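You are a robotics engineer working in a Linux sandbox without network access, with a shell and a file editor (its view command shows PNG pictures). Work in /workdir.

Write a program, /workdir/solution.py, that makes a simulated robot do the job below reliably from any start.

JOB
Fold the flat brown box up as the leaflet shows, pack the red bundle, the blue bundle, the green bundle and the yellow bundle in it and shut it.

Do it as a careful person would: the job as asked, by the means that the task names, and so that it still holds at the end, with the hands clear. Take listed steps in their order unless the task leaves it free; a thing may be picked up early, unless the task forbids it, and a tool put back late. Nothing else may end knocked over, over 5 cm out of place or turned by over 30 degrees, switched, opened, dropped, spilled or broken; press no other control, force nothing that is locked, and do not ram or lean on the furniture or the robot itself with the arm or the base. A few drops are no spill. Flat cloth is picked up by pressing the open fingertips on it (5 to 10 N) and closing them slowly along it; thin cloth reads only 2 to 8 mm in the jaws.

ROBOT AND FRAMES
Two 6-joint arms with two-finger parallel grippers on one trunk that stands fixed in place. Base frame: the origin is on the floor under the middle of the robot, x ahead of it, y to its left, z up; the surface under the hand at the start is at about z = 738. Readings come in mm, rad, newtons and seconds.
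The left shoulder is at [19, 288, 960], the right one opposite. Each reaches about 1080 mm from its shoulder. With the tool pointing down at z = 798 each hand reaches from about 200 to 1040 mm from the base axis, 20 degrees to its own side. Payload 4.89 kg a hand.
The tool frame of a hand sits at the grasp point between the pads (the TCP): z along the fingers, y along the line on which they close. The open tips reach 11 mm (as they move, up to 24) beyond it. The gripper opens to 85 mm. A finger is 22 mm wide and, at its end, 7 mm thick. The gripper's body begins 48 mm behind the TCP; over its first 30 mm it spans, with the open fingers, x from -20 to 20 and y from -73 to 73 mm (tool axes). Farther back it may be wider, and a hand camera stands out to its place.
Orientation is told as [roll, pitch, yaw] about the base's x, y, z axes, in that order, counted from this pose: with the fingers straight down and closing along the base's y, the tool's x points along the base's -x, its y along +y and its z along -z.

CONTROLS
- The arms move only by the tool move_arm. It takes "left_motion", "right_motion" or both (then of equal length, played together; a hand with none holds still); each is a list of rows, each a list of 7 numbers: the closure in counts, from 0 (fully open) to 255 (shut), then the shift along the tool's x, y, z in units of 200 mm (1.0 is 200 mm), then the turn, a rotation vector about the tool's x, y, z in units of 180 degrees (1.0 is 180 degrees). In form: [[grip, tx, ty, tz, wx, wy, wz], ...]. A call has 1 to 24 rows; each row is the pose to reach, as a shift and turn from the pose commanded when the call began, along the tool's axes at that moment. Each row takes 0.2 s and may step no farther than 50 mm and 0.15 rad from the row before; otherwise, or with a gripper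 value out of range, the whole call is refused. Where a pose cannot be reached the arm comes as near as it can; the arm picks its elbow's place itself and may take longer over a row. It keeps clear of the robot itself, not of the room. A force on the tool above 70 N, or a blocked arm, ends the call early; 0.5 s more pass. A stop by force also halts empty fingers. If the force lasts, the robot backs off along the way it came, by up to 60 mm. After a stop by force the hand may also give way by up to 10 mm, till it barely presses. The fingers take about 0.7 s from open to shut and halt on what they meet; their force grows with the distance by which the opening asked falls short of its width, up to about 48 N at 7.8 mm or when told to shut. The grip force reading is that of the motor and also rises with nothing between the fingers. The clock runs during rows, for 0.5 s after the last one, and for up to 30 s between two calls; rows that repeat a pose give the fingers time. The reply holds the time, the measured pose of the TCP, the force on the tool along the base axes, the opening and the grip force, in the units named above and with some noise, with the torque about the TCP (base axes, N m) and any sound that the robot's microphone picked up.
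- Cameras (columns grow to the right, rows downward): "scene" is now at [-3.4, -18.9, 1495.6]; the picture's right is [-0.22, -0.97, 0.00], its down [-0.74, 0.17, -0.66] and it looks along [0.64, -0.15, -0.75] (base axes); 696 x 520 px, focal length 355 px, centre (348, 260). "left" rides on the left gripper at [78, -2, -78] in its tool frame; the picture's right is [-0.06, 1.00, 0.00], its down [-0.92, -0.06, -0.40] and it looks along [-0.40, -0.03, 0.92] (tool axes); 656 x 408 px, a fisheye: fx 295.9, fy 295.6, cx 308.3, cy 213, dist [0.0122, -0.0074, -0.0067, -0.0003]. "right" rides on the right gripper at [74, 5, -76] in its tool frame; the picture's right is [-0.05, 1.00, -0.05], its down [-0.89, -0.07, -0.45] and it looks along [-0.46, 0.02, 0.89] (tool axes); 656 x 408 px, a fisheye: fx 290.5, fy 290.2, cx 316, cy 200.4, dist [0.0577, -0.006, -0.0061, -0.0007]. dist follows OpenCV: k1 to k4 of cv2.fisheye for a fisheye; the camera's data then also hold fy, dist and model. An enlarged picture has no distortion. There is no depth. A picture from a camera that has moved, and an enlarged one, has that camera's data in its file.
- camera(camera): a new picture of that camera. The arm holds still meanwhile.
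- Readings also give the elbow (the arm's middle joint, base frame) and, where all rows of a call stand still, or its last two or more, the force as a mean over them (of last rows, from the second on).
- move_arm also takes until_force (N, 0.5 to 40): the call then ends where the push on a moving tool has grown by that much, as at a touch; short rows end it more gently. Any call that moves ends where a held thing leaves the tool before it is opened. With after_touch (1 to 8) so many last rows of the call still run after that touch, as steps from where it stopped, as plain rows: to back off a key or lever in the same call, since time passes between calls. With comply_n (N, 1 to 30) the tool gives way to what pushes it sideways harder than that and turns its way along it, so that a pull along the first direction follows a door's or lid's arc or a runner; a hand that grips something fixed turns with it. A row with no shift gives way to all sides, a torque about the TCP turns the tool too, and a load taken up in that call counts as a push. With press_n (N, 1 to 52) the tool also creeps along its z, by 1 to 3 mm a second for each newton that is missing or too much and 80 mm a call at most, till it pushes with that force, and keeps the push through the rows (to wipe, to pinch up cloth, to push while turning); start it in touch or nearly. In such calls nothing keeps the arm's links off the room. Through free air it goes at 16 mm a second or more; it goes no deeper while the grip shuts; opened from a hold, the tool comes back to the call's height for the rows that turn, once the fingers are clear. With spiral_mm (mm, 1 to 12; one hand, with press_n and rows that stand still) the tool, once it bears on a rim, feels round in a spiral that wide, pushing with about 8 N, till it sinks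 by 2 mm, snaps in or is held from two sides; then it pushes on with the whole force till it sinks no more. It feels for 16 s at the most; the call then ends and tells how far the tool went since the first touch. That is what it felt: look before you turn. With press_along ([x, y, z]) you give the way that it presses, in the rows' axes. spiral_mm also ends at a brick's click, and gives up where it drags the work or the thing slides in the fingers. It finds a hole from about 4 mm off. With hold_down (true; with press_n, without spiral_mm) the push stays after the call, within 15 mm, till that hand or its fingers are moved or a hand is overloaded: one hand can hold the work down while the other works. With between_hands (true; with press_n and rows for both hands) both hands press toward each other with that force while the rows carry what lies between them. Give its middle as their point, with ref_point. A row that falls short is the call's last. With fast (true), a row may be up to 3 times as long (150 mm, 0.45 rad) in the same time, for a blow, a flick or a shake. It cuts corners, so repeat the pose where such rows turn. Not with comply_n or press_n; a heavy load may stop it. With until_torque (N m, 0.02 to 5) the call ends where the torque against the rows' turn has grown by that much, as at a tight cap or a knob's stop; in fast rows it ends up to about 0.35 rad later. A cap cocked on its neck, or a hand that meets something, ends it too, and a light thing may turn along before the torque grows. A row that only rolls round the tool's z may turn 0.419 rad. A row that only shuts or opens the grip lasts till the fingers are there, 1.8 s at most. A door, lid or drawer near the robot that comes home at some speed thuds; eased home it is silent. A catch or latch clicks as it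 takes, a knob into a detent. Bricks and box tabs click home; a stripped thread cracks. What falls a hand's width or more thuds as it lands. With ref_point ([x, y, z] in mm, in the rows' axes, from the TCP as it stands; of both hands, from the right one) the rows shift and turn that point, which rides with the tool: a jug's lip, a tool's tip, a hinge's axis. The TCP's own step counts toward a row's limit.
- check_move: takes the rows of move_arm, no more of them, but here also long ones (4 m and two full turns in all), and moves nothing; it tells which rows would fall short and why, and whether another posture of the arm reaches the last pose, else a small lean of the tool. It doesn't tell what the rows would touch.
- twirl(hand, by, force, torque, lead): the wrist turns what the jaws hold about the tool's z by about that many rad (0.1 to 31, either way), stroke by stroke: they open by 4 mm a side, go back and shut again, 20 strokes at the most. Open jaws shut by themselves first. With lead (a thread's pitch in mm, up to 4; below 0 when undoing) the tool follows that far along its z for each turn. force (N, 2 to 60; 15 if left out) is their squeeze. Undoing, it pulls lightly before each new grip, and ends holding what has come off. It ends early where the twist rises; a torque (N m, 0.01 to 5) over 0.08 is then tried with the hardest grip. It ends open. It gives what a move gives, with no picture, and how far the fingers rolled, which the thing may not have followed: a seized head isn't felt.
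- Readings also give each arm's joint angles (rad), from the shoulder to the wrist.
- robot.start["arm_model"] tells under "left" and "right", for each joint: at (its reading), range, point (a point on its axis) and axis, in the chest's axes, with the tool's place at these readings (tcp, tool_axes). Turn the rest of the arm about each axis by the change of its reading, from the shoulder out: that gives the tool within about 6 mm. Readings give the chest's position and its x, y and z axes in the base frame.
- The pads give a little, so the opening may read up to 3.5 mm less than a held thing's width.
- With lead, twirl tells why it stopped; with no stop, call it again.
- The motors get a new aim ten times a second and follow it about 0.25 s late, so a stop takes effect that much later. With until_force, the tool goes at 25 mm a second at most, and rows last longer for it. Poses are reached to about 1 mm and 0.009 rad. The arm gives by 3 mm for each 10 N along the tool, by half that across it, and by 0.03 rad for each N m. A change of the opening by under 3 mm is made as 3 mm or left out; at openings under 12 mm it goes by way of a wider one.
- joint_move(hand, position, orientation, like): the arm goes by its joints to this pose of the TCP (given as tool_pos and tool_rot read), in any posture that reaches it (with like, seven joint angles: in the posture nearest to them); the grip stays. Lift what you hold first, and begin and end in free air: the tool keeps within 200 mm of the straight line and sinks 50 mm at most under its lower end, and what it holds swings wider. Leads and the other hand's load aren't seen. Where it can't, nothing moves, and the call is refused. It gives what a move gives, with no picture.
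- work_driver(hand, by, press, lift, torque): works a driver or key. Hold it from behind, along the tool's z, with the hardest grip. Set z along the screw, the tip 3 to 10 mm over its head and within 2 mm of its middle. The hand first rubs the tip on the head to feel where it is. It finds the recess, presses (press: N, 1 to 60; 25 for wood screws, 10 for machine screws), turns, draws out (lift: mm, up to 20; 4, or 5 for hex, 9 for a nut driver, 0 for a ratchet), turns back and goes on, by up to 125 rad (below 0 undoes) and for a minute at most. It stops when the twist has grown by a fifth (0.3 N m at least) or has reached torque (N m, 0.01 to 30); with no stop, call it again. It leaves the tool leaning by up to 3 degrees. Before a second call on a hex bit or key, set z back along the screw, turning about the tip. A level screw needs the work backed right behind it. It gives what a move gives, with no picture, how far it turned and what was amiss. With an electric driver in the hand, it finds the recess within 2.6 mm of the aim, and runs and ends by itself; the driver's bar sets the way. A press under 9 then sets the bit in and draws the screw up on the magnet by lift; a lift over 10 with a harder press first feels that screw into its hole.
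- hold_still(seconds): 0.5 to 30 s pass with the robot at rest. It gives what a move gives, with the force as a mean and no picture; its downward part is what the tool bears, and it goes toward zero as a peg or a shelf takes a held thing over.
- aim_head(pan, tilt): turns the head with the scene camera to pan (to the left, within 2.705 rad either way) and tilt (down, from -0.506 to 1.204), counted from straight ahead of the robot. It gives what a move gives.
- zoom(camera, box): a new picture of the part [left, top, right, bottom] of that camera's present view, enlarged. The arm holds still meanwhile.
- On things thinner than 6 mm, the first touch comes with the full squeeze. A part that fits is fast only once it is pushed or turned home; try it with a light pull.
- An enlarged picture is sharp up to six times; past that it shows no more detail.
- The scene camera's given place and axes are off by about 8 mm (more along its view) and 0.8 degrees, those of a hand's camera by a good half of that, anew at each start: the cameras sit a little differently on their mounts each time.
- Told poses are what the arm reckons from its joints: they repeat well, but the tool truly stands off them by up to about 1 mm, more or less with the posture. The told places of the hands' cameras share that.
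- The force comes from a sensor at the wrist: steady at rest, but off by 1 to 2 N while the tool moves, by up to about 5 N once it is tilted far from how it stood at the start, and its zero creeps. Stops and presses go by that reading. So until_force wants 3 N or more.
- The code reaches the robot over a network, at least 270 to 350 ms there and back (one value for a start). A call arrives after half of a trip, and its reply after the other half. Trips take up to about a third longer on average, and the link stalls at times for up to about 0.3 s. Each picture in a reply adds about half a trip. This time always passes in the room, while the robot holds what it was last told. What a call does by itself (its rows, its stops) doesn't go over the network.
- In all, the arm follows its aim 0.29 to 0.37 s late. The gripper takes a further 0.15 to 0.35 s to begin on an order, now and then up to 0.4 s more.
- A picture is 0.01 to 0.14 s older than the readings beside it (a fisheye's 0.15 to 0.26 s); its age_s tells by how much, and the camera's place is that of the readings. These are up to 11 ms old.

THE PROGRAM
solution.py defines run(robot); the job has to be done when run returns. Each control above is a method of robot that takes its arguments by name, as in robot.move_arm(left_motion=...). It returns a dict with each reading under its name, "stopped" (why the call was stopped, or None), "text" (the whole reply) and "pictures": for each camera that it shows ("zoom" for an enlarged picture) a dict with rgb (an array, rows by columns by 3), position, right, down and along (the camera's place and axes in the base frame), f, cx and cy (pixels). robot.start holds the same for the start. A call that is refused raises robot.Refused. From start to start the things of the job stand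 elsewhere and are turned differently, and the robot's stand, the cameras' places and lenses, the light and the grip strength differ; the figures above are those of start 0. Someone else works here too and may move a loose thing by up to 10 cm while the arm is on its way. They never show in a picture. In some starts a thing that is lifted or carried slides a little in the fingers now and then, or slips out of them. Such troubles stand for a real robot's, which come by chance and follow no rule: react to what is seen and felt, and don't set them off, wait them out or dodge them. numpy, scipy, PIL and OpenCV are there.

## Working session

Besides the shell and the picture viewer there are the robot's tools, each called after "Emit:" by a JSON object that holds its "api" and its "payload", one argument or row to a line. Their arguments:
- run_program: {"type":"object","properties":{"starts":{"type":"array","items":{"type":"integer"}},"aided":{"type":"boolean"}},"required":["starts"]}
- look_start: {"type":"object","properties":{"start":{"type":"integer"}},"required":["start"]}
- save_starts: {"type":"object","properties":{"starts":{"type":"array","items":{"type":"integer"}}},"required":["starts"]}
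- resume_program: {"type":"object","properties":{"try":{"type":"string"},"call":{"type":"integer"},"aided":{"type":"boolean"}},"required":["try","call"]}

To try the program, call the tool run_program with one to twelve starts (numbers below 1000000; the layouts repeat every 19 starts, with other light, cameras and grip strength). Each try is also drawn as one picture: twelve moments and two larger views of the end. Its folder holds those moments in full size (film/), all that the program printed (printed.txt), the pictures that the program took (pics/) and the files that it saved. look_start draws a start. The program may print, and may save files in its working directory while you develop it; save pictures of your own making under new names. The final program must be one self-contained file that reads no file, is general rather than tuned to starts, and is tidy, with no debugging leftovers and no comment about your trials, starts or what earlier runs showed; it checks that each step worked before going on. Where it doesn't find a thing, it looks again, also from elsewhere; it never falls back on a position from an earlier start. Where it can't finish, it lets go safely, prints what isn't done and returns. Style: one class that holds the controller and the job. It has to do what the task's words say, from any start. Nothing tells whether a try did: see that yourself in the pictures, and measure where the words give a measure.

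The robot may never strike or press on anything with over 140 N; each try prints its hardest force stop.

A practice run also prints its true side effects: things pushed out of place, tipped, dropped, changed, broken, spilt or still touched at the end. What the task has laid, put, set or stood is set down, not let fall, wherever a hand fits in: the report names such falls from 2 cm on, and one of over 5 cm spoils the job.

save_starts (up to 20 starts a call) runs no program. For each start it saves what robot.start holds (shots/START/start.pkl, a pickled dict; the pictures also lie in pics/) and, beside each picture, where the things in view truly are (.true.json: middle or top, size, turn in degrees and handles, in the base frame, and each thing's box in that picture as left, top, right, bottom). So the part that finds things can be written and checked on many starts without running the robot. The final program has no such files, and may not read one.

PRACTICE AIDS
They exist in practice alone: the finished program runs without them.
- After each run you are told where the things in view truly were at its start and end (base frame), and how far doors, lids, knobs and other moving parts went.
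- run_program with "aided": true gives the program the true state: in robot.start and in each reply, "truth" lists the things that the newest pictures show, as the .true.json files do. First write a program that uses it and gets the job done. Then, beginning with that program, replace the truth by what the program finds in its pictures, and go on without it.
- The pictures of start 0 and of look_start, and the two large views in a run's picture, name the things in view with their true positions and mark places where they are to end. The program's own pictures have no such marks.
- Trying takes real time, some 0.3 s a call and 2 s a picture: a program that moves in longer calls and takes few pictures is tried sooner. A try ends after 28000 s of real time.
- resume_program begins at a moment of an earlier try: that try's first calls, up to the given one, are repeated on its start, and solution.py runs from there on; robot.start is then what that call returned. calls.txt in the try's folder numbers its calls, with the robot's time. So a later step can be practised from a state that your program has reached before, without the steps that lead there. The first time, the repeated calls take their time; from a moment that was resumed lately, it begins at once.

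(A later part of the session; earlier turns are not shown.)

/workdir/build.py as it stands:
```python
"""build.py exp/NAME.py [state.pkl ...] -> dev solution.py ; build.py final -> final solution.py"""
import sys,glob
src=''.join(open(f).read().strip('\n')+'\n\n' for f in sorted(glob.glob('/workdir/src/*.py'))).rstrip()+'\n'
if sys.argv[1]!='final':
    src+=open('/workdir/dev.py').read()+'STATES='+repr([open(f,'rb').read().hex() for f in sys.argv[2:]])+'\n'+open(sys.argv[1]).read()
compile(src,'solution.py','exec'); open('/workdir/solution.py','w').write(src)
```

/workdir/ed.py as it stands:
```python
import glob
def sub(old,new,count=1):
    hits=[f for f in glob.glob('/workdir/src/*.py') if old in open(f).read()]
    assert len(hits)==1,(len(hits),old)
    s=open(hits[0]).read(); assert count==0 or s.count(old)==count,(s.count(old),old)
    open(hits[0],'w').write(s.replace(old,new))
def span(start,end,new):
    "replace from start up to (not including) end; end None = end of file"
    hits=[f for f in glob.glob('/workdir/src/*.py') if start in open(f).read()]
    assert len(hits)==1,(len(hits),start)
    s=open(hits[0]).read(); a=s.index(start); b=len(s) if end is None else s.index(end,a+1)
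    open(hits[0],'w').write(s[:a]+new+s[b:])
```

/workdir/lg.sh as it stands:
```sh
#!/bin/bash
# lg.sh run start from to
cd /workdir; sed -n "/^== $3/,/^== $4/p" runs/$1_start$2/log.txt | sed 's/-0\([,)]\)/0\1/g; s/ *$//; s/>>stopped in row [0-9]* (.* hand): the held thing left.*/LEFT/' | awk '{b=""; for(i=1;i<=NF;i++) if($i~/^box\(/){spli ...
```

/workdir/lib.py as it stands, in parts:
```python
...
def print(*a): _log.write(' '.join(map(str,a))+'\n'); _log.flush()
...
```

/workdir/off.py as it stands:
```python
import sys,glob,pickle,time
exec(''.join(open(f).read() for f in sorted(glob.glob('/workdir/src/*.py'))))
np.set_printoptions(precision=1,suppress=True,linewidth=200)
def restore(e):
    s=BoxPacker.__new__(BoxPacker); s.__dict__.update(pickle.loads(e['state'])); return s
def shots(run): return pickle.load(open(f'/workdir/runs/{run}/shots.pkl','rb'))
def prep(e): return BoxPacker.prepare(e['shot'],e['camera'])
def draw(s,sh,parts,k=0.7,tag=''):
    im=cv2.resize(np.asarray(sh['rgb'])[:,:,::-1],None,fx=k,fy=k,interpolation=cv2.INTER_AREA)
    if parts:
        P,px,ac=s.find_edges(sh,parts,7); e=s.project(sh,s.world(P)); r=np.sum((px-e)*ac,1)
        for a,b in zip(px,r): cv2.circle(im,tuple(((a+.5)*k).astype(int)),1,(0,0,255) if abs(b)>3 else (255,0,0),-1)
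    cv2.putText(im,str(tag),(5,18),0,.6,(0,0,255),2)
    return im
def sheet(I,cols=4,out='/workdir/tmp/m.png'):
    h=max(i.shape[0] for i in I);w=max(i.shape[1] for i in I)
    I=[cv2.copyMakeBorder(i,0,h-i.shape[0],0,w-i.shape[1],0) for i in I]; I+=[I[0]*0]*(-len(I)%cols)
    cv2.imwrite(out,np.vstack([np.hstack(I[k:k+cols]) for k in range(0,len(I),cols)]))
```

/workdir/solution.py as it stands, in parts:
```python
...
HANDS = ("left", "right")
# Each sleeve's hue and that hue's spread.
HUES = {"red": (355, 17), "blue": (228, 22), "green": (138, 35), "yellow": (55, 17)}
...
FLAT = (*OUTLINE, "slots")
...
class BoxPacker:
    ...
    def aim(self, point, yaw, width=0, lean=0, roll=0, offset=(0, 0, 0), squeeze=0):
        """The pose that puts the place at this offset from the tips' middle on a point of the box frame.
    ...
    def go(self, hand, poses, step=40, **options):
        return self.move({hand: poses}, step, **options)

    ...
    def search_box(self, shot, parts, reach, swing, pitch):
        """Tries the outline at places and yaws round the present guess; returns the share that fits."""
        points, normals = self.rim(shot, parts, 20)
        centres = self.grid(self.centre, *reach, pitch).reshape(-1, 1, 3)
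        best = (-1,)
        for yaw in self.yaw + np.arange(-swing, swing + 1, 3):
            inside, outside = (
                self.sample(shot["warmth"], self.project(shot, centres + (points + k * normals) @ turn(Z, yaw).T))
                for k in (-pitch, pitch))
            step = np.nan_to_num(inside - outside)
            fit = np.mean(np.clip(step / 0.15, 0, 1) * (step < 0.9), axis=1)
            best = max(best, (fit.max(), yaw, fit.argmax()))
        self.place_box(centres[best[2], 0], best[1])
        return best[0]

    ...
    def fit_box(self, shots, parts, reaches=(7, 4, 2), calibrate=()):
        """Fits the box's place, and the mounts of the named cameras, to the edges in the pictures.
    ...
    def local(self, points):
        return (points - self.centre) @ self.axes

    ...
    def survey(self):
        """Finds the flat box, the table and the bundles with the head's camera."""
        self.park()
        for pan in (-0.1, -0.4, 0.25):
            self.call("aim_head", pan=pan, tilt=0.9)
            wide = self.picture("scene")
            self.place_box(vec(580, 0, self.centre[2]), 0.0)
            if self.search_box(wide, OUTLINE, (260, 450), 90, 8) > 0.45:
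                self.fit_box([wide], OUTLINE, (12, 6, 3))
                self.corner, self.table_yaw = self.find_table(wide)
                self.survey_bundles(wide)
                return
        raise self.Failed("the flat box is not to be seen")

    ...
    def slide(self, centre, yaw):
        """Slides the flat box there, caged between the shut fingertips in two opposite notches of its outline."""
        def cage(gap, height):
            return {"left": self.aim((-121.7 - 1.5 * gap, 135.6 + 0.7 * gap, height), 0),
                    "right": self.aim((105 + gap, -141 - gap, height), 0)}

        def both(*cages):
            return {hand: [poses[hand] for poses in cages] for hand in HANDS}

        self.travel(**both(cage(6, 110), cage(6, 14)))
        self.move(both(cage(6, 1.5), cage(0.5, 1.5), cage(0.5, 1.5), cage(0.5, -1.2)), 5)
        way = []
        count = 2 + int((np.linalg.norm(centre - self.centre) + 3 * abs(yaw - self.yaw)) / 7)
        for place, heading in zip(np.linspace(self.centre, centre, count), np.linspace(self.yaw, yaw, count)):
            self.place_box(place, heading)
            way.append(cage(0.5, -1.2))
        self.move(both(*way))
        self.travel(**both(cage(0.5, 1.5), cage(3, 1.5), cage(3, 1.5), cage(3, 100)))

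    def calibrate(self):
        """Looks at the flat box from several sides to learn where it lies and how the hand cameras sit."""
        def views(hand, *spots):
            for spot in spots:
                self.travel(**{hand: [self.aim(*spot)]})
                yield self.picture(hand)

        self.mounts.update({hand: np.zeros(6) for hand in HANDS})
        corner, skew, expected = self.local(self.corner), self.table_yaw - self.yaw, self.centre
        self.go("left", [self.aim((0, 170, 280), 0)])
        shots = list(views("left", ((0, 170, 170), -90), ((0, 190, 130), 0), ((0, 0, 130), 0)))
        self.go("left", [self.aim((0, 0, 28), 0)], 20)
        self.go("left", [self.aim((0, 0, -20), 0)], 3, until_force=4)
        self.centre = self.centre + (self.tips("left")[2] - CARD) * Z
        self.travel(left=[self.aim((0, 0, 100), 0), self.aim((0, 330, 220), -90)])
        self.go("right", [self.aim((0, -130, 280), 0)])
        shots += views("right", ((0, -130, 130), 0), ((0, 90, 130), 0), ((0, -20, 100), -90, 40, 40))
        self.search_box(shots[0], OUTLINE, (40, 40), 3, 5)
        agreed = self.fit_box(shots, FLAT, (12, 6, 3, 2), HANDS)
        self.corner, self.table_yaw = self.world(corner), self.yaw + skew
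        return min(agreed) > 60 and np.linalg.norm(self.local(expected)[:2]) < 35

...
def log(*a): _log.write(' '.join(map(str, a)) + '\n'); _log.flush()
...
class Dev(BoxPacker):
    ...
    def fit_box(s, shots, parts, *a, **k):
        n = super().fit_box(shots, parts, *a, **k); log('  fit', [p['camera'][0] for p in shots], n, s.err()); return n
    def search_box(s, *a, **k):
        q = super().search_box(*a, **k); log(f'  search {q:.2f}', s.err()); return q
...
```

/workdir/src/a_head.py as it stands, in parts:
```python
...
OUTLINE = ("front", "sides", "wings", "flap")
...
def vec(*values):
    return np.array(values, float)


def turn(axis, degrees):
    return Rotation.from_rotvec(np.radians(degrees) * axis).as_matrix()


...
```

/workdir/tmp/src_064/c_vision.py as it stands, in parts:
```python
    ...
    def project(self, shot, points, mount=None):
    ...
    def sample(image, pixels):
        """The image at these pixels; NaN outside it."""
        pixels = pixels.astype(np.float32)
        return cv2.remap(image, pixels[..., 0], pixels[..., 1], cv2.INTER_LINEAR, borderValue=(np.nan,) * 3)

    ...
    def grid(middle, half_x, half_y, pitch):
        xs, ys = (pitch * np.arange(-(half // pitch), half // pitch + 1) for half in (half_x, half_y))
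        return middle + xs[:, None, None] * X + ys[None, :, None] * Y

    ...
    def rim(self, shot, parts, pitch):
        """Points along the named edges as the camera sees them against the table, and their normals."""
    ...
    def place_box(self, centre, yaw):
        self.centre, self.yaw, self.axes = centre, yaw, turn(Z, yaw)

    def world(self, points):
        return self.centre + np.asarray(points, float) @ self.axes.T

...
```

View /workdir/tmp/m.png

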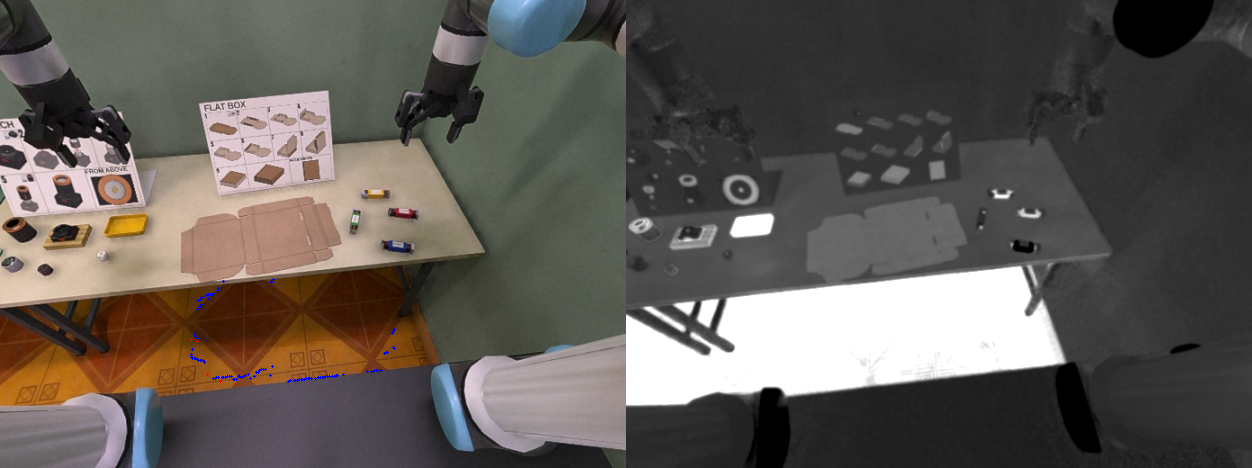

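```bash
cd /workdir && ./lg.sh 067 105 roll_inner END 110 | sed -n '7,24p'; cat > tmp/x.py <<'EOF'
from off import *
import json
from multiprocessing import Pool
cv2.setNumThreads(1)
D={}
for d in sorted(glob.glob('runs/05[459]_start*')+glob.glob('runs/06[0256]_start*')):
    e=shots(d[5:])[0]
    if e['camera']=='scene' and e['true']: D[int(d.split('start')[1])]=e
def one(n):
    e=D[n]; s=restore(e); sh=prep(e); s.place_box(*e['true'])
    w=lambda p:np.nanpercentile(s.sample(sh['warmth'],s.project(sh,s.world(s.grid(p,40,100,5)))),(5,95))
    o=[n,w(vec(0,50,0))[1],w(vec(-330,0,0))[0]]
    sh['warmth'][sh['warmth']>1.3]=np.nan
    for k in (1,1.5):
        s.place_box(vec(580,0,738),0.); points,normals=s.rim(sh,OUTLINE,20); C=s.grid(s.centre,260,450,8).reshape(-1,1,3); near=np.linalg.norm((C[:,0]-e['true'][0])[:,:2],axis=1)<45; t=f=0
        for yaw in np.arange(-90,91,3):
            a,b=(s.sample(sh['warmth'],s.project(sh,C+(points+j*k*8*normals)@turn(Z,yaw).T)) for j in (-1,1)); st=np.nan_to_num(a-b); fit=np.mean(np.clip(st/.15,0,1)*(st<.9),1)
            g=near&(abs(yaw-e['true'][1])<10); t=max(t,(fit*g).max()); f=max(f,(fit*~g).max())
        o+=[t,f]
    return o
O=np.array(Pool(2).map(one,sorted(D))); np.set_printoptions(precision=2)
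print(len(O),'min',O.min(0),'max',O.max(0),(O[:,3]-O[:,4]).min(),(O[:,5]-O[:,6]).min()); print(O[O[:,0]==100])
W=[]
for d in glob.glob('runs/06[02]_start*')+glob.glob('runs/059_start*'):
    e=shots(d[5:])[2]; s=restore(e); sh=prep(e); s.place_box(*e['true']); W.append(np.nanpercentile(s.sample(sh['warmth'],s.project(sh,s.world(s.grid(vec(0,150,0),80,100,5)))),90))
print(np.sort(W))
EOF
./py tmp/x.py
```

```text
152 r(0,-68,16)F(-1,1,14)w34 iw=59 
153 r(0,-69,18)F(-1,8,15)w31 
154 r(0,-73,20)F(-1,2,18)w18 
155 r(0,-73,20)F(-1,8,15)w18 iw=61 
156 r(0,-74,20)F(-1,17,8)w18 iw=63 
157 r(0,-69,8)F(0,1,2)w29 iw=57 top=94 
158 r(-1,-71,8)F(1,6,0)w23 iw=62 top=96 
159 r(-1,-71,8)F(2,16,-6)w23 iw=64 
160 r(-1,-72,8)F(5,18,-10)w22 iw=69 top=91 box(0.5,0.8,0.1)-0.4
161 r(-1,-76,9)F(3,18,-14)w17 iw=91 top=78 box(0.6,-0.4,0.1)-0.4
162 r(0,-70,10)F(1,-1,0)w29 
163 r(0,-74,11)F(0,-1,-1)w22 
164 r(0,-76,12)F(0,0,-1)w16 
165 r(-1,-77,13)F(-2,3,0)w14 top=73 iw=98 
166 r(-1,-80,13)F(-1,7,-7)w9 top=70 iw=110 
167 r(-1,-79,13)F(-4,-3,11)w9 fw=90 
168 r(-1,-78,9)F(0,0,0)w16 iw=106 top=73 
169 r(-1,-78,70)F(1,0,0)w30 
27 min [38.    0.19 -0.28  0.61  0.4   0.72  0.43] max [109.     0.56   2.14   1.     0.64   1.     0.68] 0.2127009928226471 0.21868205070495605
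[[100.     0.41   1.56   0.61   0.4    0.78   0.43]]
[0.36 0.36 0.36 0.37 0.37 0.38 0.4  0.4  0.44 0.45 0.46 0.46 0.46 0.48 0.48 0.48 0.49 0.49 0.55 0.57 0.57 0.62 0.68 0.69]
```

```bash
cd /workdir && cat > tmp/e.py <<'EOF'
from ed import *
sub("for k in (-pitch, pitch))","for k in (-1.5 * pitch, 1.5 * pitch))")
sub("np.clip(step / 0.15, 0, 1) * (step < 0.9), axis=1)","np.clip(step / 0.15, 0, 1) * (step < 0.9) * (inside < WARMEST_CARD), axis=1)")
sub("# Each sleeve's hue","# Card is never warmer than this, as log(red / blue).\nWARMEST_CARD = 1.3\n# Each sleeve's hue")
sub('''            if self.search_box(wide, OUTLINE, (260, 450), 90, 8) > 0.45:
                self.fit_box([wide], OUTLINE, (12, 6, 3))
''','''            share = self.search_box(wide, OUTLINE, (260, 450), 90, 8)
            if share > 0.5 and self.fit_box([wide], OUTLINE, (16, 12, 6, 3))[0] > 130:
''')
sub('''        self.go("left", [self.aim((0, 0, -20), 0)], 3, until_force=4)
''','''        if not self.go("left", [self.aim((0, 0, -20), 0)], 3, until_force=4):
            return False
''')
sub("cage(0.5, -1.2)","cage(0.5, -2.2)",2)
sub('''        """Looks at the flat box from several sides to learn where it lies and how the hand cameras sit."""
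''','''        """Looks at the flat box from several sides and touches it, to learn where it lies and how the cameras sit.

        Returns whether all the pictures agree.
        """
''')
EOF
./py tmp/e.py; cat > tmp/x.py <<'EOF'
from off import *
import json
from multiprocessing import Pool
cv2.setNumThreads(1)
D={}
for d in sorted(glob.glob('runs/05[459]_start*')+glob.glob('runs/06[0256]_start*')):
    e=shots(d[5:])[0]
    if e['camera']=='scene' and e['true']: D[int(d.split('start')[1])]=(e,d)
def one(n):
    e,d=D[n]; s=restore(e); sh=prep(e); s.place_box(vec(580,0,738),0.)
    q=s.search_box(sh,OUTLINE,(260,450),90,8); k=s.fit_box([sh],OUTLINE,(16,12,6,3))[0]
    o=[q,k,np.linalg.norm((s.centre-e['true'][0])[:2]),abs(s.yaw-e['true'][1]),0,999]
    if int(d[5:8])>=59 and n!=100:
        S=shots(d[5:])[2:8]; s=restore(S[-1]); P=[prep(x) for x in S]; s.search_box(P[0],OUTLINE,(40,40),3,5); o[5]=min(s.fit_box(P,FLAT,(12,6,3,2),HANDS)); o[4]=np.linalg.norm((s.centre-S[-1]['true'][0])[:2])
    return o
O=np.array(Pool(2).map(one,sorted(D))); np.set_printoptions(precision=2); print(np.sort(O,0)[[0,1,2,-3,-2,-1]])
EOF
./py tmp/x.py; python3 build.py final; awk 'length>120{print FNR": "length}' solution.py; cp solution.py tmp/final_068.py; cp -r src tmp/src_068
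```

```text
[[  0.72 208.     1.85   0.05   0.   135.  ]
 [  0.75 209.     2.75   0.05   0.   155.  ]
 [  0.76 222.     3.8    0.06   0.   156.  ]
 [  1.   350.    22.37   0.83   1.03 999.  ]
 [  1.   350.    22.41   0.99   1.03 999.  ]
 [  1.   350.    31.4    1.24   1.24 999.  ]]
```

```bash
cd /workdir && cat > tmp/e.py <<'EOF'
from ed import *
sub("OUTLINE, (40, 40), 3, 5)","OUTLINE, (50, 50), 3, 5)")
sub("self.local(expected)[:2]) < 35","self.local(expected)[:2]) < 42")
EOF
./py tmp/e.py; python3 build.py final; cp solution.py tmp/final_068.py; rm -r tmp/src_068; cp -r src tmp/src_068
```

```text
(no output)
```

Emit:
{"api": "run_program", "payload": {
  "starts": [110,111,112,113,114,115,116,117,118,119,123,128]
}}

```text
start 110: the program ran to its end; ended at 746 s after 288 calls; force stops 0; side effects: none; picture: runs/068_start110/film.png
truly, at the start (base frame, mm): flat brown box middle [629.0, -35.0, 736.0], turned 43.0 degrees; red bundle middle [545.0, -290.0, 748.0], turned -108.0 degrees; flat brown box inside top [627.0, -34.0, 738.0], turned 43.0 degrees; blue bundle middle [693.0, -315.0, 748.0], turned -60.0 degrees; green bundle middle [771.0, -444.0, 748.0], turned 146.0 degrees; yellow bundle middle [614.0, -430.0, 748.0], turned -121.0 degrees; flat brown box back wall middle [558.0, 40.0, 736.0], turned to -0.0 degrees (shut 90.0, open 0.0); flat brown box lid middle [491.0, 112.0, 736.0], turned to -0.0 degrees (shut 90.0, open 0.0); flat brown box right back ear middle [644.0, 120.0, 736.0], turned to 0.0 degrees (shut 90.0, open 0.0); flat brown box left back ear middle [472.0, -41.0, 736.0], turned to 0.0 degrees (shut 90.0, open 0.0); flat brown box right lid wing middle [568.0, 188.0, 736.0], turned to 0.0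 degrees (shut 90.0, open 0.0); flat brown box left lid wing middle [410.0, 40.0, 736.0], turned to 0.0 degrees (shut 90.0, open 0.0); flat brown box left front ear middle [615.0, -193.0, 736.0], turned to -0.0 degrees (shut 90.0, open 0.0); flat brown box right side middle [715.0, 46.0, 736.0], turned to 0.0 degrees (shut 90.0, open 0.0); flat brown box left side middle [542.0, -116.0, 736.0], turned to 0.0 degrees (shut 90.0, open 0.0); flat brown box lid flap middle [427.0, 180.0, 736.0], turned to 0.0 degrees (shut 90.0, open 0.0)
truly, at the end (base frame, mm): flat brown box middle [547.0, -22.0, 736.0], turned -3.0 degrees; red bundle middle [613.0, -21.0, 751.0], turned 178.0 degrees; flat brown box inside top [547.0, -21.0, 738.0], turned -3.0 degrees; blue bundle middle [581.0, -19.0, 751.0], turned 178.0 degrees; green bundle middle [535.0, -19.0, 751.0], turned -2.0 degrees; yellow bundle middle [489.0, -17.0, 751.0], turned 177.0 degrees; flat brown box wall top middle [543.0, -101.0, 779.0], turned to 86.0 degrees (shut 90.0, open 0.0); flat brown box front wall middle [543.0, -104.0, 758.0], turned to 89.3 degrees (shut 90.0, open 0.0); flat brown box left front ear middle [474.0, -97.0, 758.0], turned to 89.5 degrees (shut 90.0, open 0.0); flat brown box inner wall middle [543.0, -97.0, 759.0], turned to 93.1 degrees (shut 90.0, open 0.0); flat brown box lid flap middle [543.0, -92.0, 755.0], turned to 84.3 degrees (shut 90.0, open 0.0)
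truly, parts that move: flat brown box back wall turns from 90 (shut) to 0 (open) degrees: -0 at the start, -0 to 90.6 on the way, 87.2 at the end; flat brown box lid turns from 90 (shut) to 0 (open) degrees: -0 at the start, -0.6 to 95.2 on the way, 95.2 at the end; flat brown box right back ear turns from 90 (shut) to 0 (open) degrees: 0 at the start, -27.9 to 152.8 on the way, 89.5 at the end; flat brown box left back ear turns from 90 (shut) to 0 (open) degrees: 0 at the start, -42.7 to 153.9 on the way, 89.5 at the end; flat brown box right lid wing turns from 90 (shut) to 0 (open) degrees: 0 at the start, 0 to 159.2 on the way, 94.3 at the end; flat brown box left lid wing turns from 90 (shut) to 0 (open) degrees: 0 at the start, 0 to 160 on the way, 93.3 at the end; flat brown box left front ear turns from 90 (shut) to 0 (open) degrees: -0 at the start, -42.7 to 154.5 on the way, 89.5 at the end; flat brown box right side turns from 90 (shut) to 0 (open) degrees: 0 at the start, 0 to 146.4 on the way, 89.6 at the end
The box is folded, packed and shut.

start 111: the program ran to its end; ended at 763 s after 293 calls; force stops 0; side effects: none; picture: runs/068_start111/film.png
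truly, at the start (base frame, mm): flat brown box middle [581.0, 7.0, 750.0], turned 11.0 degrees; red bundle middle [664.0, -305.0, 762.0], turned 133.0 degrees; flat brown box inside top [581.0, 8.0, 752.0], turned 11.0 degrees; blue bundle middle [697.0, -191.0, 763.0], turned 176.0 degrees; green bundle middle [429.0, -200.0, 762.0], turned 10.0 degrees; yellow bundle middle [532.0, -356.0, 762.0], turned -21.0 degrees; flat brown box right back ear middle [678.0, 129.0, 750.0], turned to 0.0 degrees (shut 90.0, open 0.0); flat brown box right side middle [697.0, 28.0, 750.0], turned to 0.0 degrees (shut 90.0, open 0.0); flat brown box back wall middle [562.0, 108.0, 750.0], turned to -0.0 degrees (shut 90.0, open 0.0); leaflet middle [865.0, 27.0, 882.0], turned -87.0 degrees; flat brown box right lid wing middle [650.0, 227.0, 750.0], turned to 0.0 degrees (shut 90.0, open 0.0); flat brown box lid middle [544.0, 204.0, 750.0], turned to -0.0 degrees (shut 90.0, open 0.0); flat brown box right front ear middle [717.0, -75.0, 750.0], turned to 0.0 degrees (shut 90.0, open 0.0); flat brown box front wall middle [600.0, -95.0, 750.0], turned to -0.0 degrees (shut 90.0, open 0.0); flat brown box left back ear middle [446.0, 86.0, 750.0], turned to 0.0 degrees (shut 90.0, open 0.0); flat brown box left side middle [465.0, -15.0, 750.0], turned to -0.0 degrees (shut 90.0, open 0.0)
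truly, at the end (base frame, mm): flat brown box middle [527.0, 59.0, 750.0], turned 0.0 degrees; red bundle middle [590.0, 62.0, 765.0], turned 0.0 degrees; flat brown box inside top [527.0, 60.0, 752.0], turned 0.0 degrees; blue bundle middle [558.0, 62.0, 765.0], turned -180.0 degrees; green bundle middle [514.0, 63.0, 765.0], turned 0.0 degrees; yellow bundle middle [468.0, 62.0, 765.0], turned -180.0 degrees; flat brown box back wall middle [527.0, 141.0, 772.0], turned to 87.3 degrees (shut 90.0, open 0.0); flat brown box left back ear middle [455.0, 137.0, 772.0], turned to 89.6 degrees (shut 90.0, open 0.0); flat brown box right back ear middle [599.0, 137.0, 772.0], turned to 89.5 degrees (shut 90.0, open 0.0); flat brown box lid middle [527.0, 66.0, 790.0], turned to 95.2 degrees (shut 90.0, open 0.0); flat brown box wall top middle [526.0, -20.0, 794.0], turned to 88.5 degrees (shut 90.0, open 0.0)
truly, parts that move: flat brown box right back ear turns from 90 (shut) to 0 (open) degrees: 0 at the start, -27.9 to 154.6 on the way, 89.5 at the end; flat brown box right side turns from 90 (shut) to 0 (open) degrees: 0 at the start, 0 to 146.4 on the way, 89.5 at the end; flat brown box back wall turns from 90 (shut) to 0 (open) degrees: -0 at the start, -0 to 90.6 on the way, 87.3 at the end; flat brown box right lid wing turns from 90 (shut) to 0 (open) degrees: 0 at the start, 0 to 159.8 on the way, 94.9 at the end; flat brown box lid turns from 90 (shut) to 0 (open) degrees: -0 at the start, -0.7 to 95.2 on the way, 95.2 at the end; flat brown box right front ear turns from 90 (shut) to 0 (open) degrees: 0 at the start, -27.9 to 152.9 on the way, 89.5 at the end; flat brown box front wall turns from 90 (shut) to 0 (open) degrees: -0 at the start, -0 to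 90.6 on the way, 89.3 at the end; flat brown box left back ear turns from 90 (shut) to 0 (open) degrees: 0 at the start, -47.9 to 153.7 on the way, 89.6 at the end
The box is folded, packed and shut.

start 112: the program ran to its end; ended at 747 s after 283 calls; force stops 0; side effects: none; picture: runs/068_start112/film.png
truly, at the start (base frame, mm): flat brown box middle [668.0, 137.0, 745.0], turned 16.0 degrees; red bundle middle [610.0, -308.0, 756.0], turned 2.0 degrees; flat brown box inside top [667.0, 138.0, 747.0], turned 16.0 degrees; blue bundle middle [733.0, -236.0, 756.0], turned 5.0 degrees; green bundle middle [828.0, -293.0, 756.0], turned 90.0 degrees; yellow bundle middle [648.0, -87.0, 756.0], turned -54.0 degrees; flat brown box left side middle [554.0, 105.0, 745.0], turned to 0.0 degrees (shut 90.0, open 0.0); flat brown box left back ear middle [526.0, 203.0, 745.0], turned to 0.0 degrees (shut 90.0, open 0.0); flat brown box back wall middle [640.0, 236.0, 745.0], turned to -0.0 degrees (shut 90.0, open 0.0); flat brown box left front ear middle [583.0, 3.0, 745.0], turned to -0.0 degrees (shut 90.0, open 0.0); flat brown box front wall middle [696.0, 37.0, 745.0], turned to -0.0 degrees (shut 90.0, open 0.0); flat brown box wall top middle [702.0, 13.0, 745.0], turned to -0.0 degrees (shut 90.0, open 0.0); flat brown box left lid wing middle [508.0, 304.0, 745.0], turned to 0.0 degrees (shut 90.0, open 0.0); flat brown box lid middle [613.0, 330.0, 745.0], turned to 0.0 degrees (shut 90.0, open 0.0); flat brown box right side middle [782.0, 169.0, 745.0], turned to 0.0 degrees (shut 90.0, open 0.0); flat brown box inner wall middle [709.0, -10.0, 745.0], turned to 0.0 degrees (shut 90.0, open 0.0)
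truly, at the end (base frame, mm): flat brown box middle [560.0, 165.0, 745.0], turned 4.0 degrees; red bundle middle [624.0, 171.0, 759.0], turned 4.0 degrees; flat brown box inside top [560.0, 167.0, 747.0], turned 4.0 degrees; blue bundle middle [590.0, 170.0, 759.0], turned 5.0 degrees; green bundle middle [548.0, 166.0, 759.0], turned 4.0 degrees; yellow bundle middle [503.0, 164.0, 759.0], turned -176.0 degrees; flat brown box left back ear middle [483.0, 238.0, 767.0], turned to 89.4 degrees (shut 90.0, open 0.0); flat brown box back wall middle [554.0, 248.0, 767.0], turned to 87.2 degrees (shut 90.0, open 0.0); flat brown box lid middle [560.0, 172.0, 785.0], turned to 95.2 degrees (shut 90.0, open 0.0); flat brown box right back ear middle [627.0, 249.0, 767.0], turned to 89.5 degrees (shut 90.0, open 0.0); flat brown box left lid wing middle [469.0, 164.0, 768.0], turned to 93.6 degrees (shut 90.0, open 0.0); flat brown box left side middle [464.0, 158.0, 767.0], turned to 90.0 degrees (shut 90.0, open 0.0); flat brown box right lid wing middle [651.0, 177.0, 768.0], turned to 92.5 degrees (shut 90.0, open 0.0); flat brown box wall top middle [566.0, 87.0, 788.0], turned to 88.1 degrees (shut 90.0, open 0.0); flat brown box right side middle [657.0, 172.0, 767.0], turned to 89.6 degrees (shut 90.0, open 0.0)
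truly, parts that move: flat brown box left side turns from 90 (shut) to 0 (open) degrees: 0 at the start, -0.1 to 152.6 on the way, 90 at the end; flat brown box left back ear turns from 90 (shut) to 0 (open) degrees: 0 at the start, -52.3 to 153.1 on the way, 89.4 at the end; flat brown box back wall turns from 90 (shut) to 0 (open) degrees: -0 at the start, -0 to 90.6 on the way, 87.2 at the end; flat brown box left front ear turns from 90 (shut) to 0 (open) degrees: -0 at the start, -52.3 to 154.2 on the way, 89.6 at the end; flat brown box front wall turns from 90 (shut) to 0 (open) degrees: -0 at the start, -0 to 90.6 on the way, 89.3 at the end; flat brown box wall top turns from 90 (shut) to 0 (open) degrees: -0 at the start, -0 to 98.3 on the way, 88.1 at the end; flat brown box left lid wing turns from 90 (shut) to 0 (open) degrees: 0 at the start, 0 to 162.6 on the way, 93.6 at the end; flat brown box lid turns from 90 (shut) to 0 (open) degrees: 0 at the start, -0.6 to 95.2 on the way, 95.2 at the end
The box is folded, packed and shut.

start 113: the program ran to its end; ended at 785 s after 292 calls; force stops 0; side effects: none; picture: runs/068_start113/film.png
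truly, at the start (base frame, mm): flat brown box middle [570.0, 58.0, 739.0], turned -8.0 degrees; red bundle middle [562.0, -338.0, 750.0], turned 172.0 degrees; flat brown box inside top [570.0, 60.0, 740.0], turned -8.0 degrees; blue bundle middle [701.0, -167.0, 750.0], turned 105.0 degrees; green bundle middle [730.0, -277.0, 750.0], turned 10.0 degrees; yellow bundle middle [820.0, -301.0, 750.0], turned 39.0 degrees; flat brown box back wall middle [584.0, 160.0, 739.0], turned to -0.0 degrees (shut 90.0, open 0.0); flat brown box left back ear middle [467.0, 176.0, 739.0], turned to 0.0 degrees (shut 90.0, open 0.0); flat brown box left side middle [453.0, 74.0, 739.0], turned to 0.0 degrees (shut 90.0, open 0.0); flat brown box lid middle [597.0, 257.0, 739.0], turned to 0.0 degrees (shut 90.0, open 0.0); flat brown box left lid wing middle [490.0, 275.0, 739.0], turned to 0.0 degrees (shut 90.0, open 0.0); flat brown box right back ear middle [701.0, 144.0, 739.0], turned to 0.0 degrees (shut 90.0, open 0.0); flat brown box right side middle [687.0, 42.0, 739.0], turned to 0.0 degrees (shut 90.0, open 0.0); flat brown box front wall middle [556.0, -44.0, 739.0], turned to -0.0 degrees (shut 90.0, open 0.0); flat brown box right lid wing middle [705.0, 246.0, 739.0], turned to 0.0 degrees (shut 90.0, open 0.0); flat brown box left front ear middle [439.0, -30.0, 739.0], turned to -0.0 degrees (shut 90.0, open 0.0)
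truly, at the end (base frame, mm): flat brown box middle [531.0, 61.0, 739.0], turned 0.0 degrees; red bundle middle [597.0, 66.0, 753.0], turned -179.0 degrees; flat brown box inside top [531.0, 63.0, 740.0], turned 0.0 degrees; blue bundle middle [563.0, 65.0, 753.0], turned 1.0 degrees; green bundle middle [518.0, 65.0, 753.0], turned 1.0 degrees; yellow bundle middle [471.0, 65.0, 753.0], turned 0.0 degrees; flat brown box back wall middle [531.0, 144.0, 760.0], turned to 87.2 degrees (shut 90.0, open 0.0); flat brown box left back ear middle [459.0, 140.0, 760.0], turned to 89.3 degrees (shut 90.0, open 0.0); flat brown box right back ear middle [603.0, 140.0, 760.0], turned to 89.6 degrees (shut 90.0, open 0.0)
truly, parts that move: flat brown box back wall turns from 90 (shut) to 0 (open) degrees: -0 at the start, -0 to 90.6 on the way, 87.2 at the end; flat brown box left back ear turns from 90 (shut) to 0 (open) degrees: 0 at the start, -44.4 to 153.4 on the way, 89.3 at the end; flat brown box left side turns from 90 (shut) to 0 (open) degrees: 0 at the start, -0.1 to 150.5 on the way, 89.9 at the end; flat brown box lid turns from 90 (shut) to 0 (open) degrees: 0 at the start, -0.6 to 95.1 on the way, 95.1 at the end; flat brown box left lid wing turns from 90 (shut) to 0 (open) degrees: 0 at the start, 0 to 161.3 on the way, 93.3 at the end; flat brown box right back ear turns from 90 (shut) to 0 (open) degrees: 0 at the start, -27.9 to 154.4 on the way, 89.6 at the end; flat brown box right side turns from 90 (shut) to 0 (open) degrees: 0 at the start, 0 to 146.3 on the way, 89.6 at the end; flat brown box front wall turns from 90 (shut) to 0 (open) degrees: -0 at the start, -0 to 90 on the way, 89.3 at the end
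The box is folded, packed and shut.

start 114: the program ran to its end; ended at 779 s after 292 calls; force stops 0; side effects: none; picture: runs/068_start114/film.png
truly, at the start (base frame, mm): flat brown box middle [481.0, 111.0, 740.0], turned 9.0 degrees; red bundle middle [639.0, -168.0, 751.0], turned -31.0 degrees; flat brown box inside top [481.0, 112.0, 741.0], turned 9.0 degrees; blue bundle middle [487.0, -483.0, 751.0], turned 57.0 degrees; green bundle middle [707.0, -208.0, 751.0], turned 173.0 degrees; yellow bundle middle [696.0, -357.0, 751.0], turned 179.0 degrees; flat brown box right side middle [598.0, 129.0, 740.0], turned to 0.0 degrees (shut 90.0, open 0.0); flat brown box right back ear middle [582.0, 230.0, 740.0], turned to 0.0 degrees (shut 90.0, open 0.0); flat brown box back wall middle [465.0, 213.0, 740.0], turned to -0.0 degrees (shut 90.0, open 0.0); leaflet middle [783.0, 136.0, 871.0], turned -97.0 degrees; flat brown box right front ear middle [613.0, 25.0, 740.0], turned to -0.0 degrees (shut 90.0, open 0.0); flat brown box front wall middle [497.0, 9.0, 740.0], turned to -0.0 degrees (shut 90.0, open 0.0); flat brown box wall top middle [500.0, -16.0, 740.0], turned to -0.0 degrees (shut 90.0, open 0.0); flat brown box inner wall middle [504.0, -40.0, 740.0], turned to 0.0 degrees (shut 90.0, open 0.0); flat brown box left side middle [364.0, 93.0, 740.0], turned to 0.0 degrees (shut 90.0, open 0.0); flat brown box right lid wing middle [557.0, 329.0, 740.0], turned to 0.0 degrees (shut 90.0, open 0.0)
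truly, at the end (base frame, mm): flat brown box middle [511.0, 68.0, 740.0], turned -1.0 degrees; red bundle middle [577.0, 72.0, 754.0], turned -180.0 degrees; flat brown box inside top [511.0, 69.0, 741.0], turned -1.0 degrees; blue bundle middle [543.0, 72.0, 754.0], turned 1.0 degrees; green bundle middle [499.0, 72.0, 754.0], turned 179.0 degrees; yellow bundle middle [452.0, 73.0, 754.0], turned 179.0 degrees; flat brown box back wall middle [513.0, 150.0, 761.0], turned to 87.3 degrees (shut 90.0, open 0.0); flat brown box left back ear middle [440.0, 147.0, 761.0], turned to 89.9 degrees (shut 90.0, open 0.0); flat brown box right back ear middle [585.0, 145.0, 761.0], turned to 90.2 degrees (shut 90.0, open 0.0); yellow tray middle [569.0, 500.0, 749.0], turned -133.0 degrees
truly, parts that move: flat brown box right side turns from 90 (shut) to 0 (open) degrees: 0 at the start, 0 to 145.8 on the way, 89.6 at the end; flat brown box right back ear turns from 90 (shut) to 0 (open) degrees: 0 at the start, -27.3 to 153.9 on the way, 90.2 at the end; flat brown box back wall turns from 90 (shut) to 0 (open) degrees: -0 at the start, -0 to 90.6 on the way, 87.3 at the end; flat brown box right front ear turns from 90 (shut) to 0 (open) degrees: -0 at the start, -27.3 to 153.8 on the way, 89.5 at the end; flat brown box front wall turns from 90 (shut) to 0 (open) degrees: -0 at the start, -0 to 90.6 on the way, 89.3 at the end; flat brown box wall top turns from 90 (shut) to 0 (open) degrees: -0 at the start, -0 to 98 on the way, 88.1 at the end; flat brown box inner wall turns from 90 (shut) to 0 (open) degrees: 0 at the start, -0.7 to 108.8 on the way, 91 at the end; flat brown box left side turns from 90 (shut) to 0 (open) degrees: 0 at the start, -0.3 to 150.5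 on the way, 89.6 at the end
The box is folded, packed and shut.

start 115: the program ran to its end; ended at 758 s after 285 calls; force stops 0; side effects: none; picture: runs/068_start115/film.png
truly, at the start (base frame, mm): flat brown box middle [622.0, 84.0, 739.0], turned 1.0 degrees; red bundle middle [831.0, -104.0, 750.0], turned -21.0 degrees; flat brown box inside top [622.0, 86.0, 741.0], turned 1.0 degrees; blue bundle middle [681.0, -154.0, 750.0], turned 95.0 degrees; green bundle middle [676.0, -286.0, 750.0], turned -99.0 degrees; yellow bundle middle [621.0, -234.0, 750.0], turned -74.0 degrees; leaflet middle [879.0, 190.0, 871.0], turned -80.0 degrees; flat brown box right lid wing middle [727.0, 291.0, 739.0], turned to 0.0 degrees (shut 90.0, open 0.0); flat brown box lid middle [619.0, 286.0, 739.0], turned to 0.0 degrees (shut 90.0, open 0.0); flat brown box right back ear middle [738.0, 189.0, 739.0], turned to 0.0 degrees (shut 90.0, open 0.0); flat brown box back wall middle [621.0, 188.0, 739.0], turned to -0.0 degrees (shut 90.0, open 0.0); flat brown box lid flap middle [617.0, 379.0, 739.0], turned to 0.0 degrees (shut 90.0, open 0.0); flat brown box inner wall middle [625.0, -68.0, 739.0], turned to 0.0 degrees (shut 90.0, open 0.0); flat brown box right side middle [741.0, 87.0, 739.0], turned to 0.0 degrees (shut 90.0, open 0.0); flat brown box left lid wing middle [510.0, 286.0, 739.0], turned to 0.0 degrees (shut 90.0, open 0.0); flat brown box wall top middle [625.0, -44.0, 739.0], turned to -0.0 degrees (shut 90.0, open 0.0)
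truly, at the end (base frame, mm): flat brown box middle [524.0, 84.0, 739.0], turned 5.0 degrees; red bundle middle [589.0, 92.0, 753.0], turned -175.0 degrees; flat brown box inside top [524.0, 86.0, 741.0], turned 5.0 degrees; blue bundle middle [556.0, 89.0, 753.0], turned 6.0 degrees; green bundle middle [513.0, 86.0, 753.0], turned -175.0 degrees; yellow bundle middle [463.0, 83.0, 753.0], turned -175.0 degrees; flat brown box back wall middle [517.0, 167.0, 761.0], turned to 87.2 degrees (shut 90.0, open 0.0); flat brown box left back ear middle [445.0, 156.0, 761.0], turned to 89.3 degrees (shut 90.0, open 0.0); flat brown box right back ear middle [589.0, 169.0, 761.0], turned to 89.4 degrees (shut 90.0, open 0.0); flat brown box lid middle [523.0, 91.0, 779.0], turned to 95.2 degrees (shut 90.0, open 0.0)
truly, parts that move: flat brown box right lid wing turns from 90 (shut) to 0 (open) degrees: 0 at the start, 0 to 159.1 on the way, 94.4 at the end; flat brown box lid turns from 90 (shut) to 0 (open) degrees: 0 at the start, -0.6 to 95.2 on the way, 95.2 at the end; flat brown box right back ear turns from 90 (shut) to 0 (open) degrees: 0 at the start, -30.4 to 153 on the way, 89.4 at the end; flat brown box back wall turns from 90 (shut) to 0 (open) degrees: -0 at the start, -0 to 90.6 on the way, 87.2 at the end; flat brown box lid flap turns from 90 (shut) to 0 (open) degrees: 0 at the start, -26.3 to 101.5 on the way, 84.3 at the end; flat brown box inner wall turns from 90 (shut) to 0 (open) degrees: 0 at the start, 0 to 109.1 on the way, 92.2 at the end; flat brown box right side turns from 90 (shut) to 0 (open) degrees: 0 at the start, 0 to 147.1 on the way, 90 at the end; flat brown box left lid wing turns from 90 (shut) to 0 (open) degrees: 0 at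 the start, 0 to 160.7 on the way, 93.8 at the end
The box is folded, packed and shut.

start 116: the program ran to its end; ended at 749 s after 285 calls; force stops 0; side effects: none; picture: runs/068_start116/film.png
truly, at the start (base frame, mm): flat brown box middle [549.0, -45.0, 732.0], turned -7.0 degrees; red bundle middle [520.0, -274.0, 744.0], turned -94.0 degrees; flat brown box inside top [549.0, -43.0, 733.0], turned -7.0 degrees; blue bundle middle [361.0, -310.0, 744.0], turned -75.0 degrees; green bundle middle [495.0, -478.0, 744.0], turned 2.0 degrees; yellow bundle middle [461.0, -381.0, 744.0], turned -100.0 degrees; flat brown box front wall middle [536.0, -148.0, 732.0], turned to -0.0 degrees (shut 90.0, open 0.0); flat brown box wall top middle [533.0, -172.0, 732.0], turned to -0.0 degrees (shut 90.0, open 0.0); flat brown box right side middle [666.0, -60.0, 732.0], turned to 0.0 degrees (shut 90.0, open 0.0); leaflet middle [765.0, -201.0, 863.0], turned -98.0 degrees; flat brown box inner wall middle [530.0, -196.0, 732.0], turned to 0.0 degrees (shut 90.0, open 0.0); flat brown box back wall middle [562.0, 57.0, 732.0], turned to -0.0 degrees (shut 90.0, open 0.0); flat brown box left side middle [432.0, -30.0, 732.0], turned to 0.0 degrees (shut 90.0, open 0.0); flat brown box right front ear middle [653.0, -165.0, 732.0], turned to -0.0 degrees (shut 90.0, open 0.0); flat brown box left front ear middle [419.0, -135.0, 732.0], turned to -0.0 degrees (shut 90.0, open 0.0); flat brown box right back ear middle [679.0, 41.0, 732.0], turned to 0.0 degrees (shut 90.0, open 0.0)
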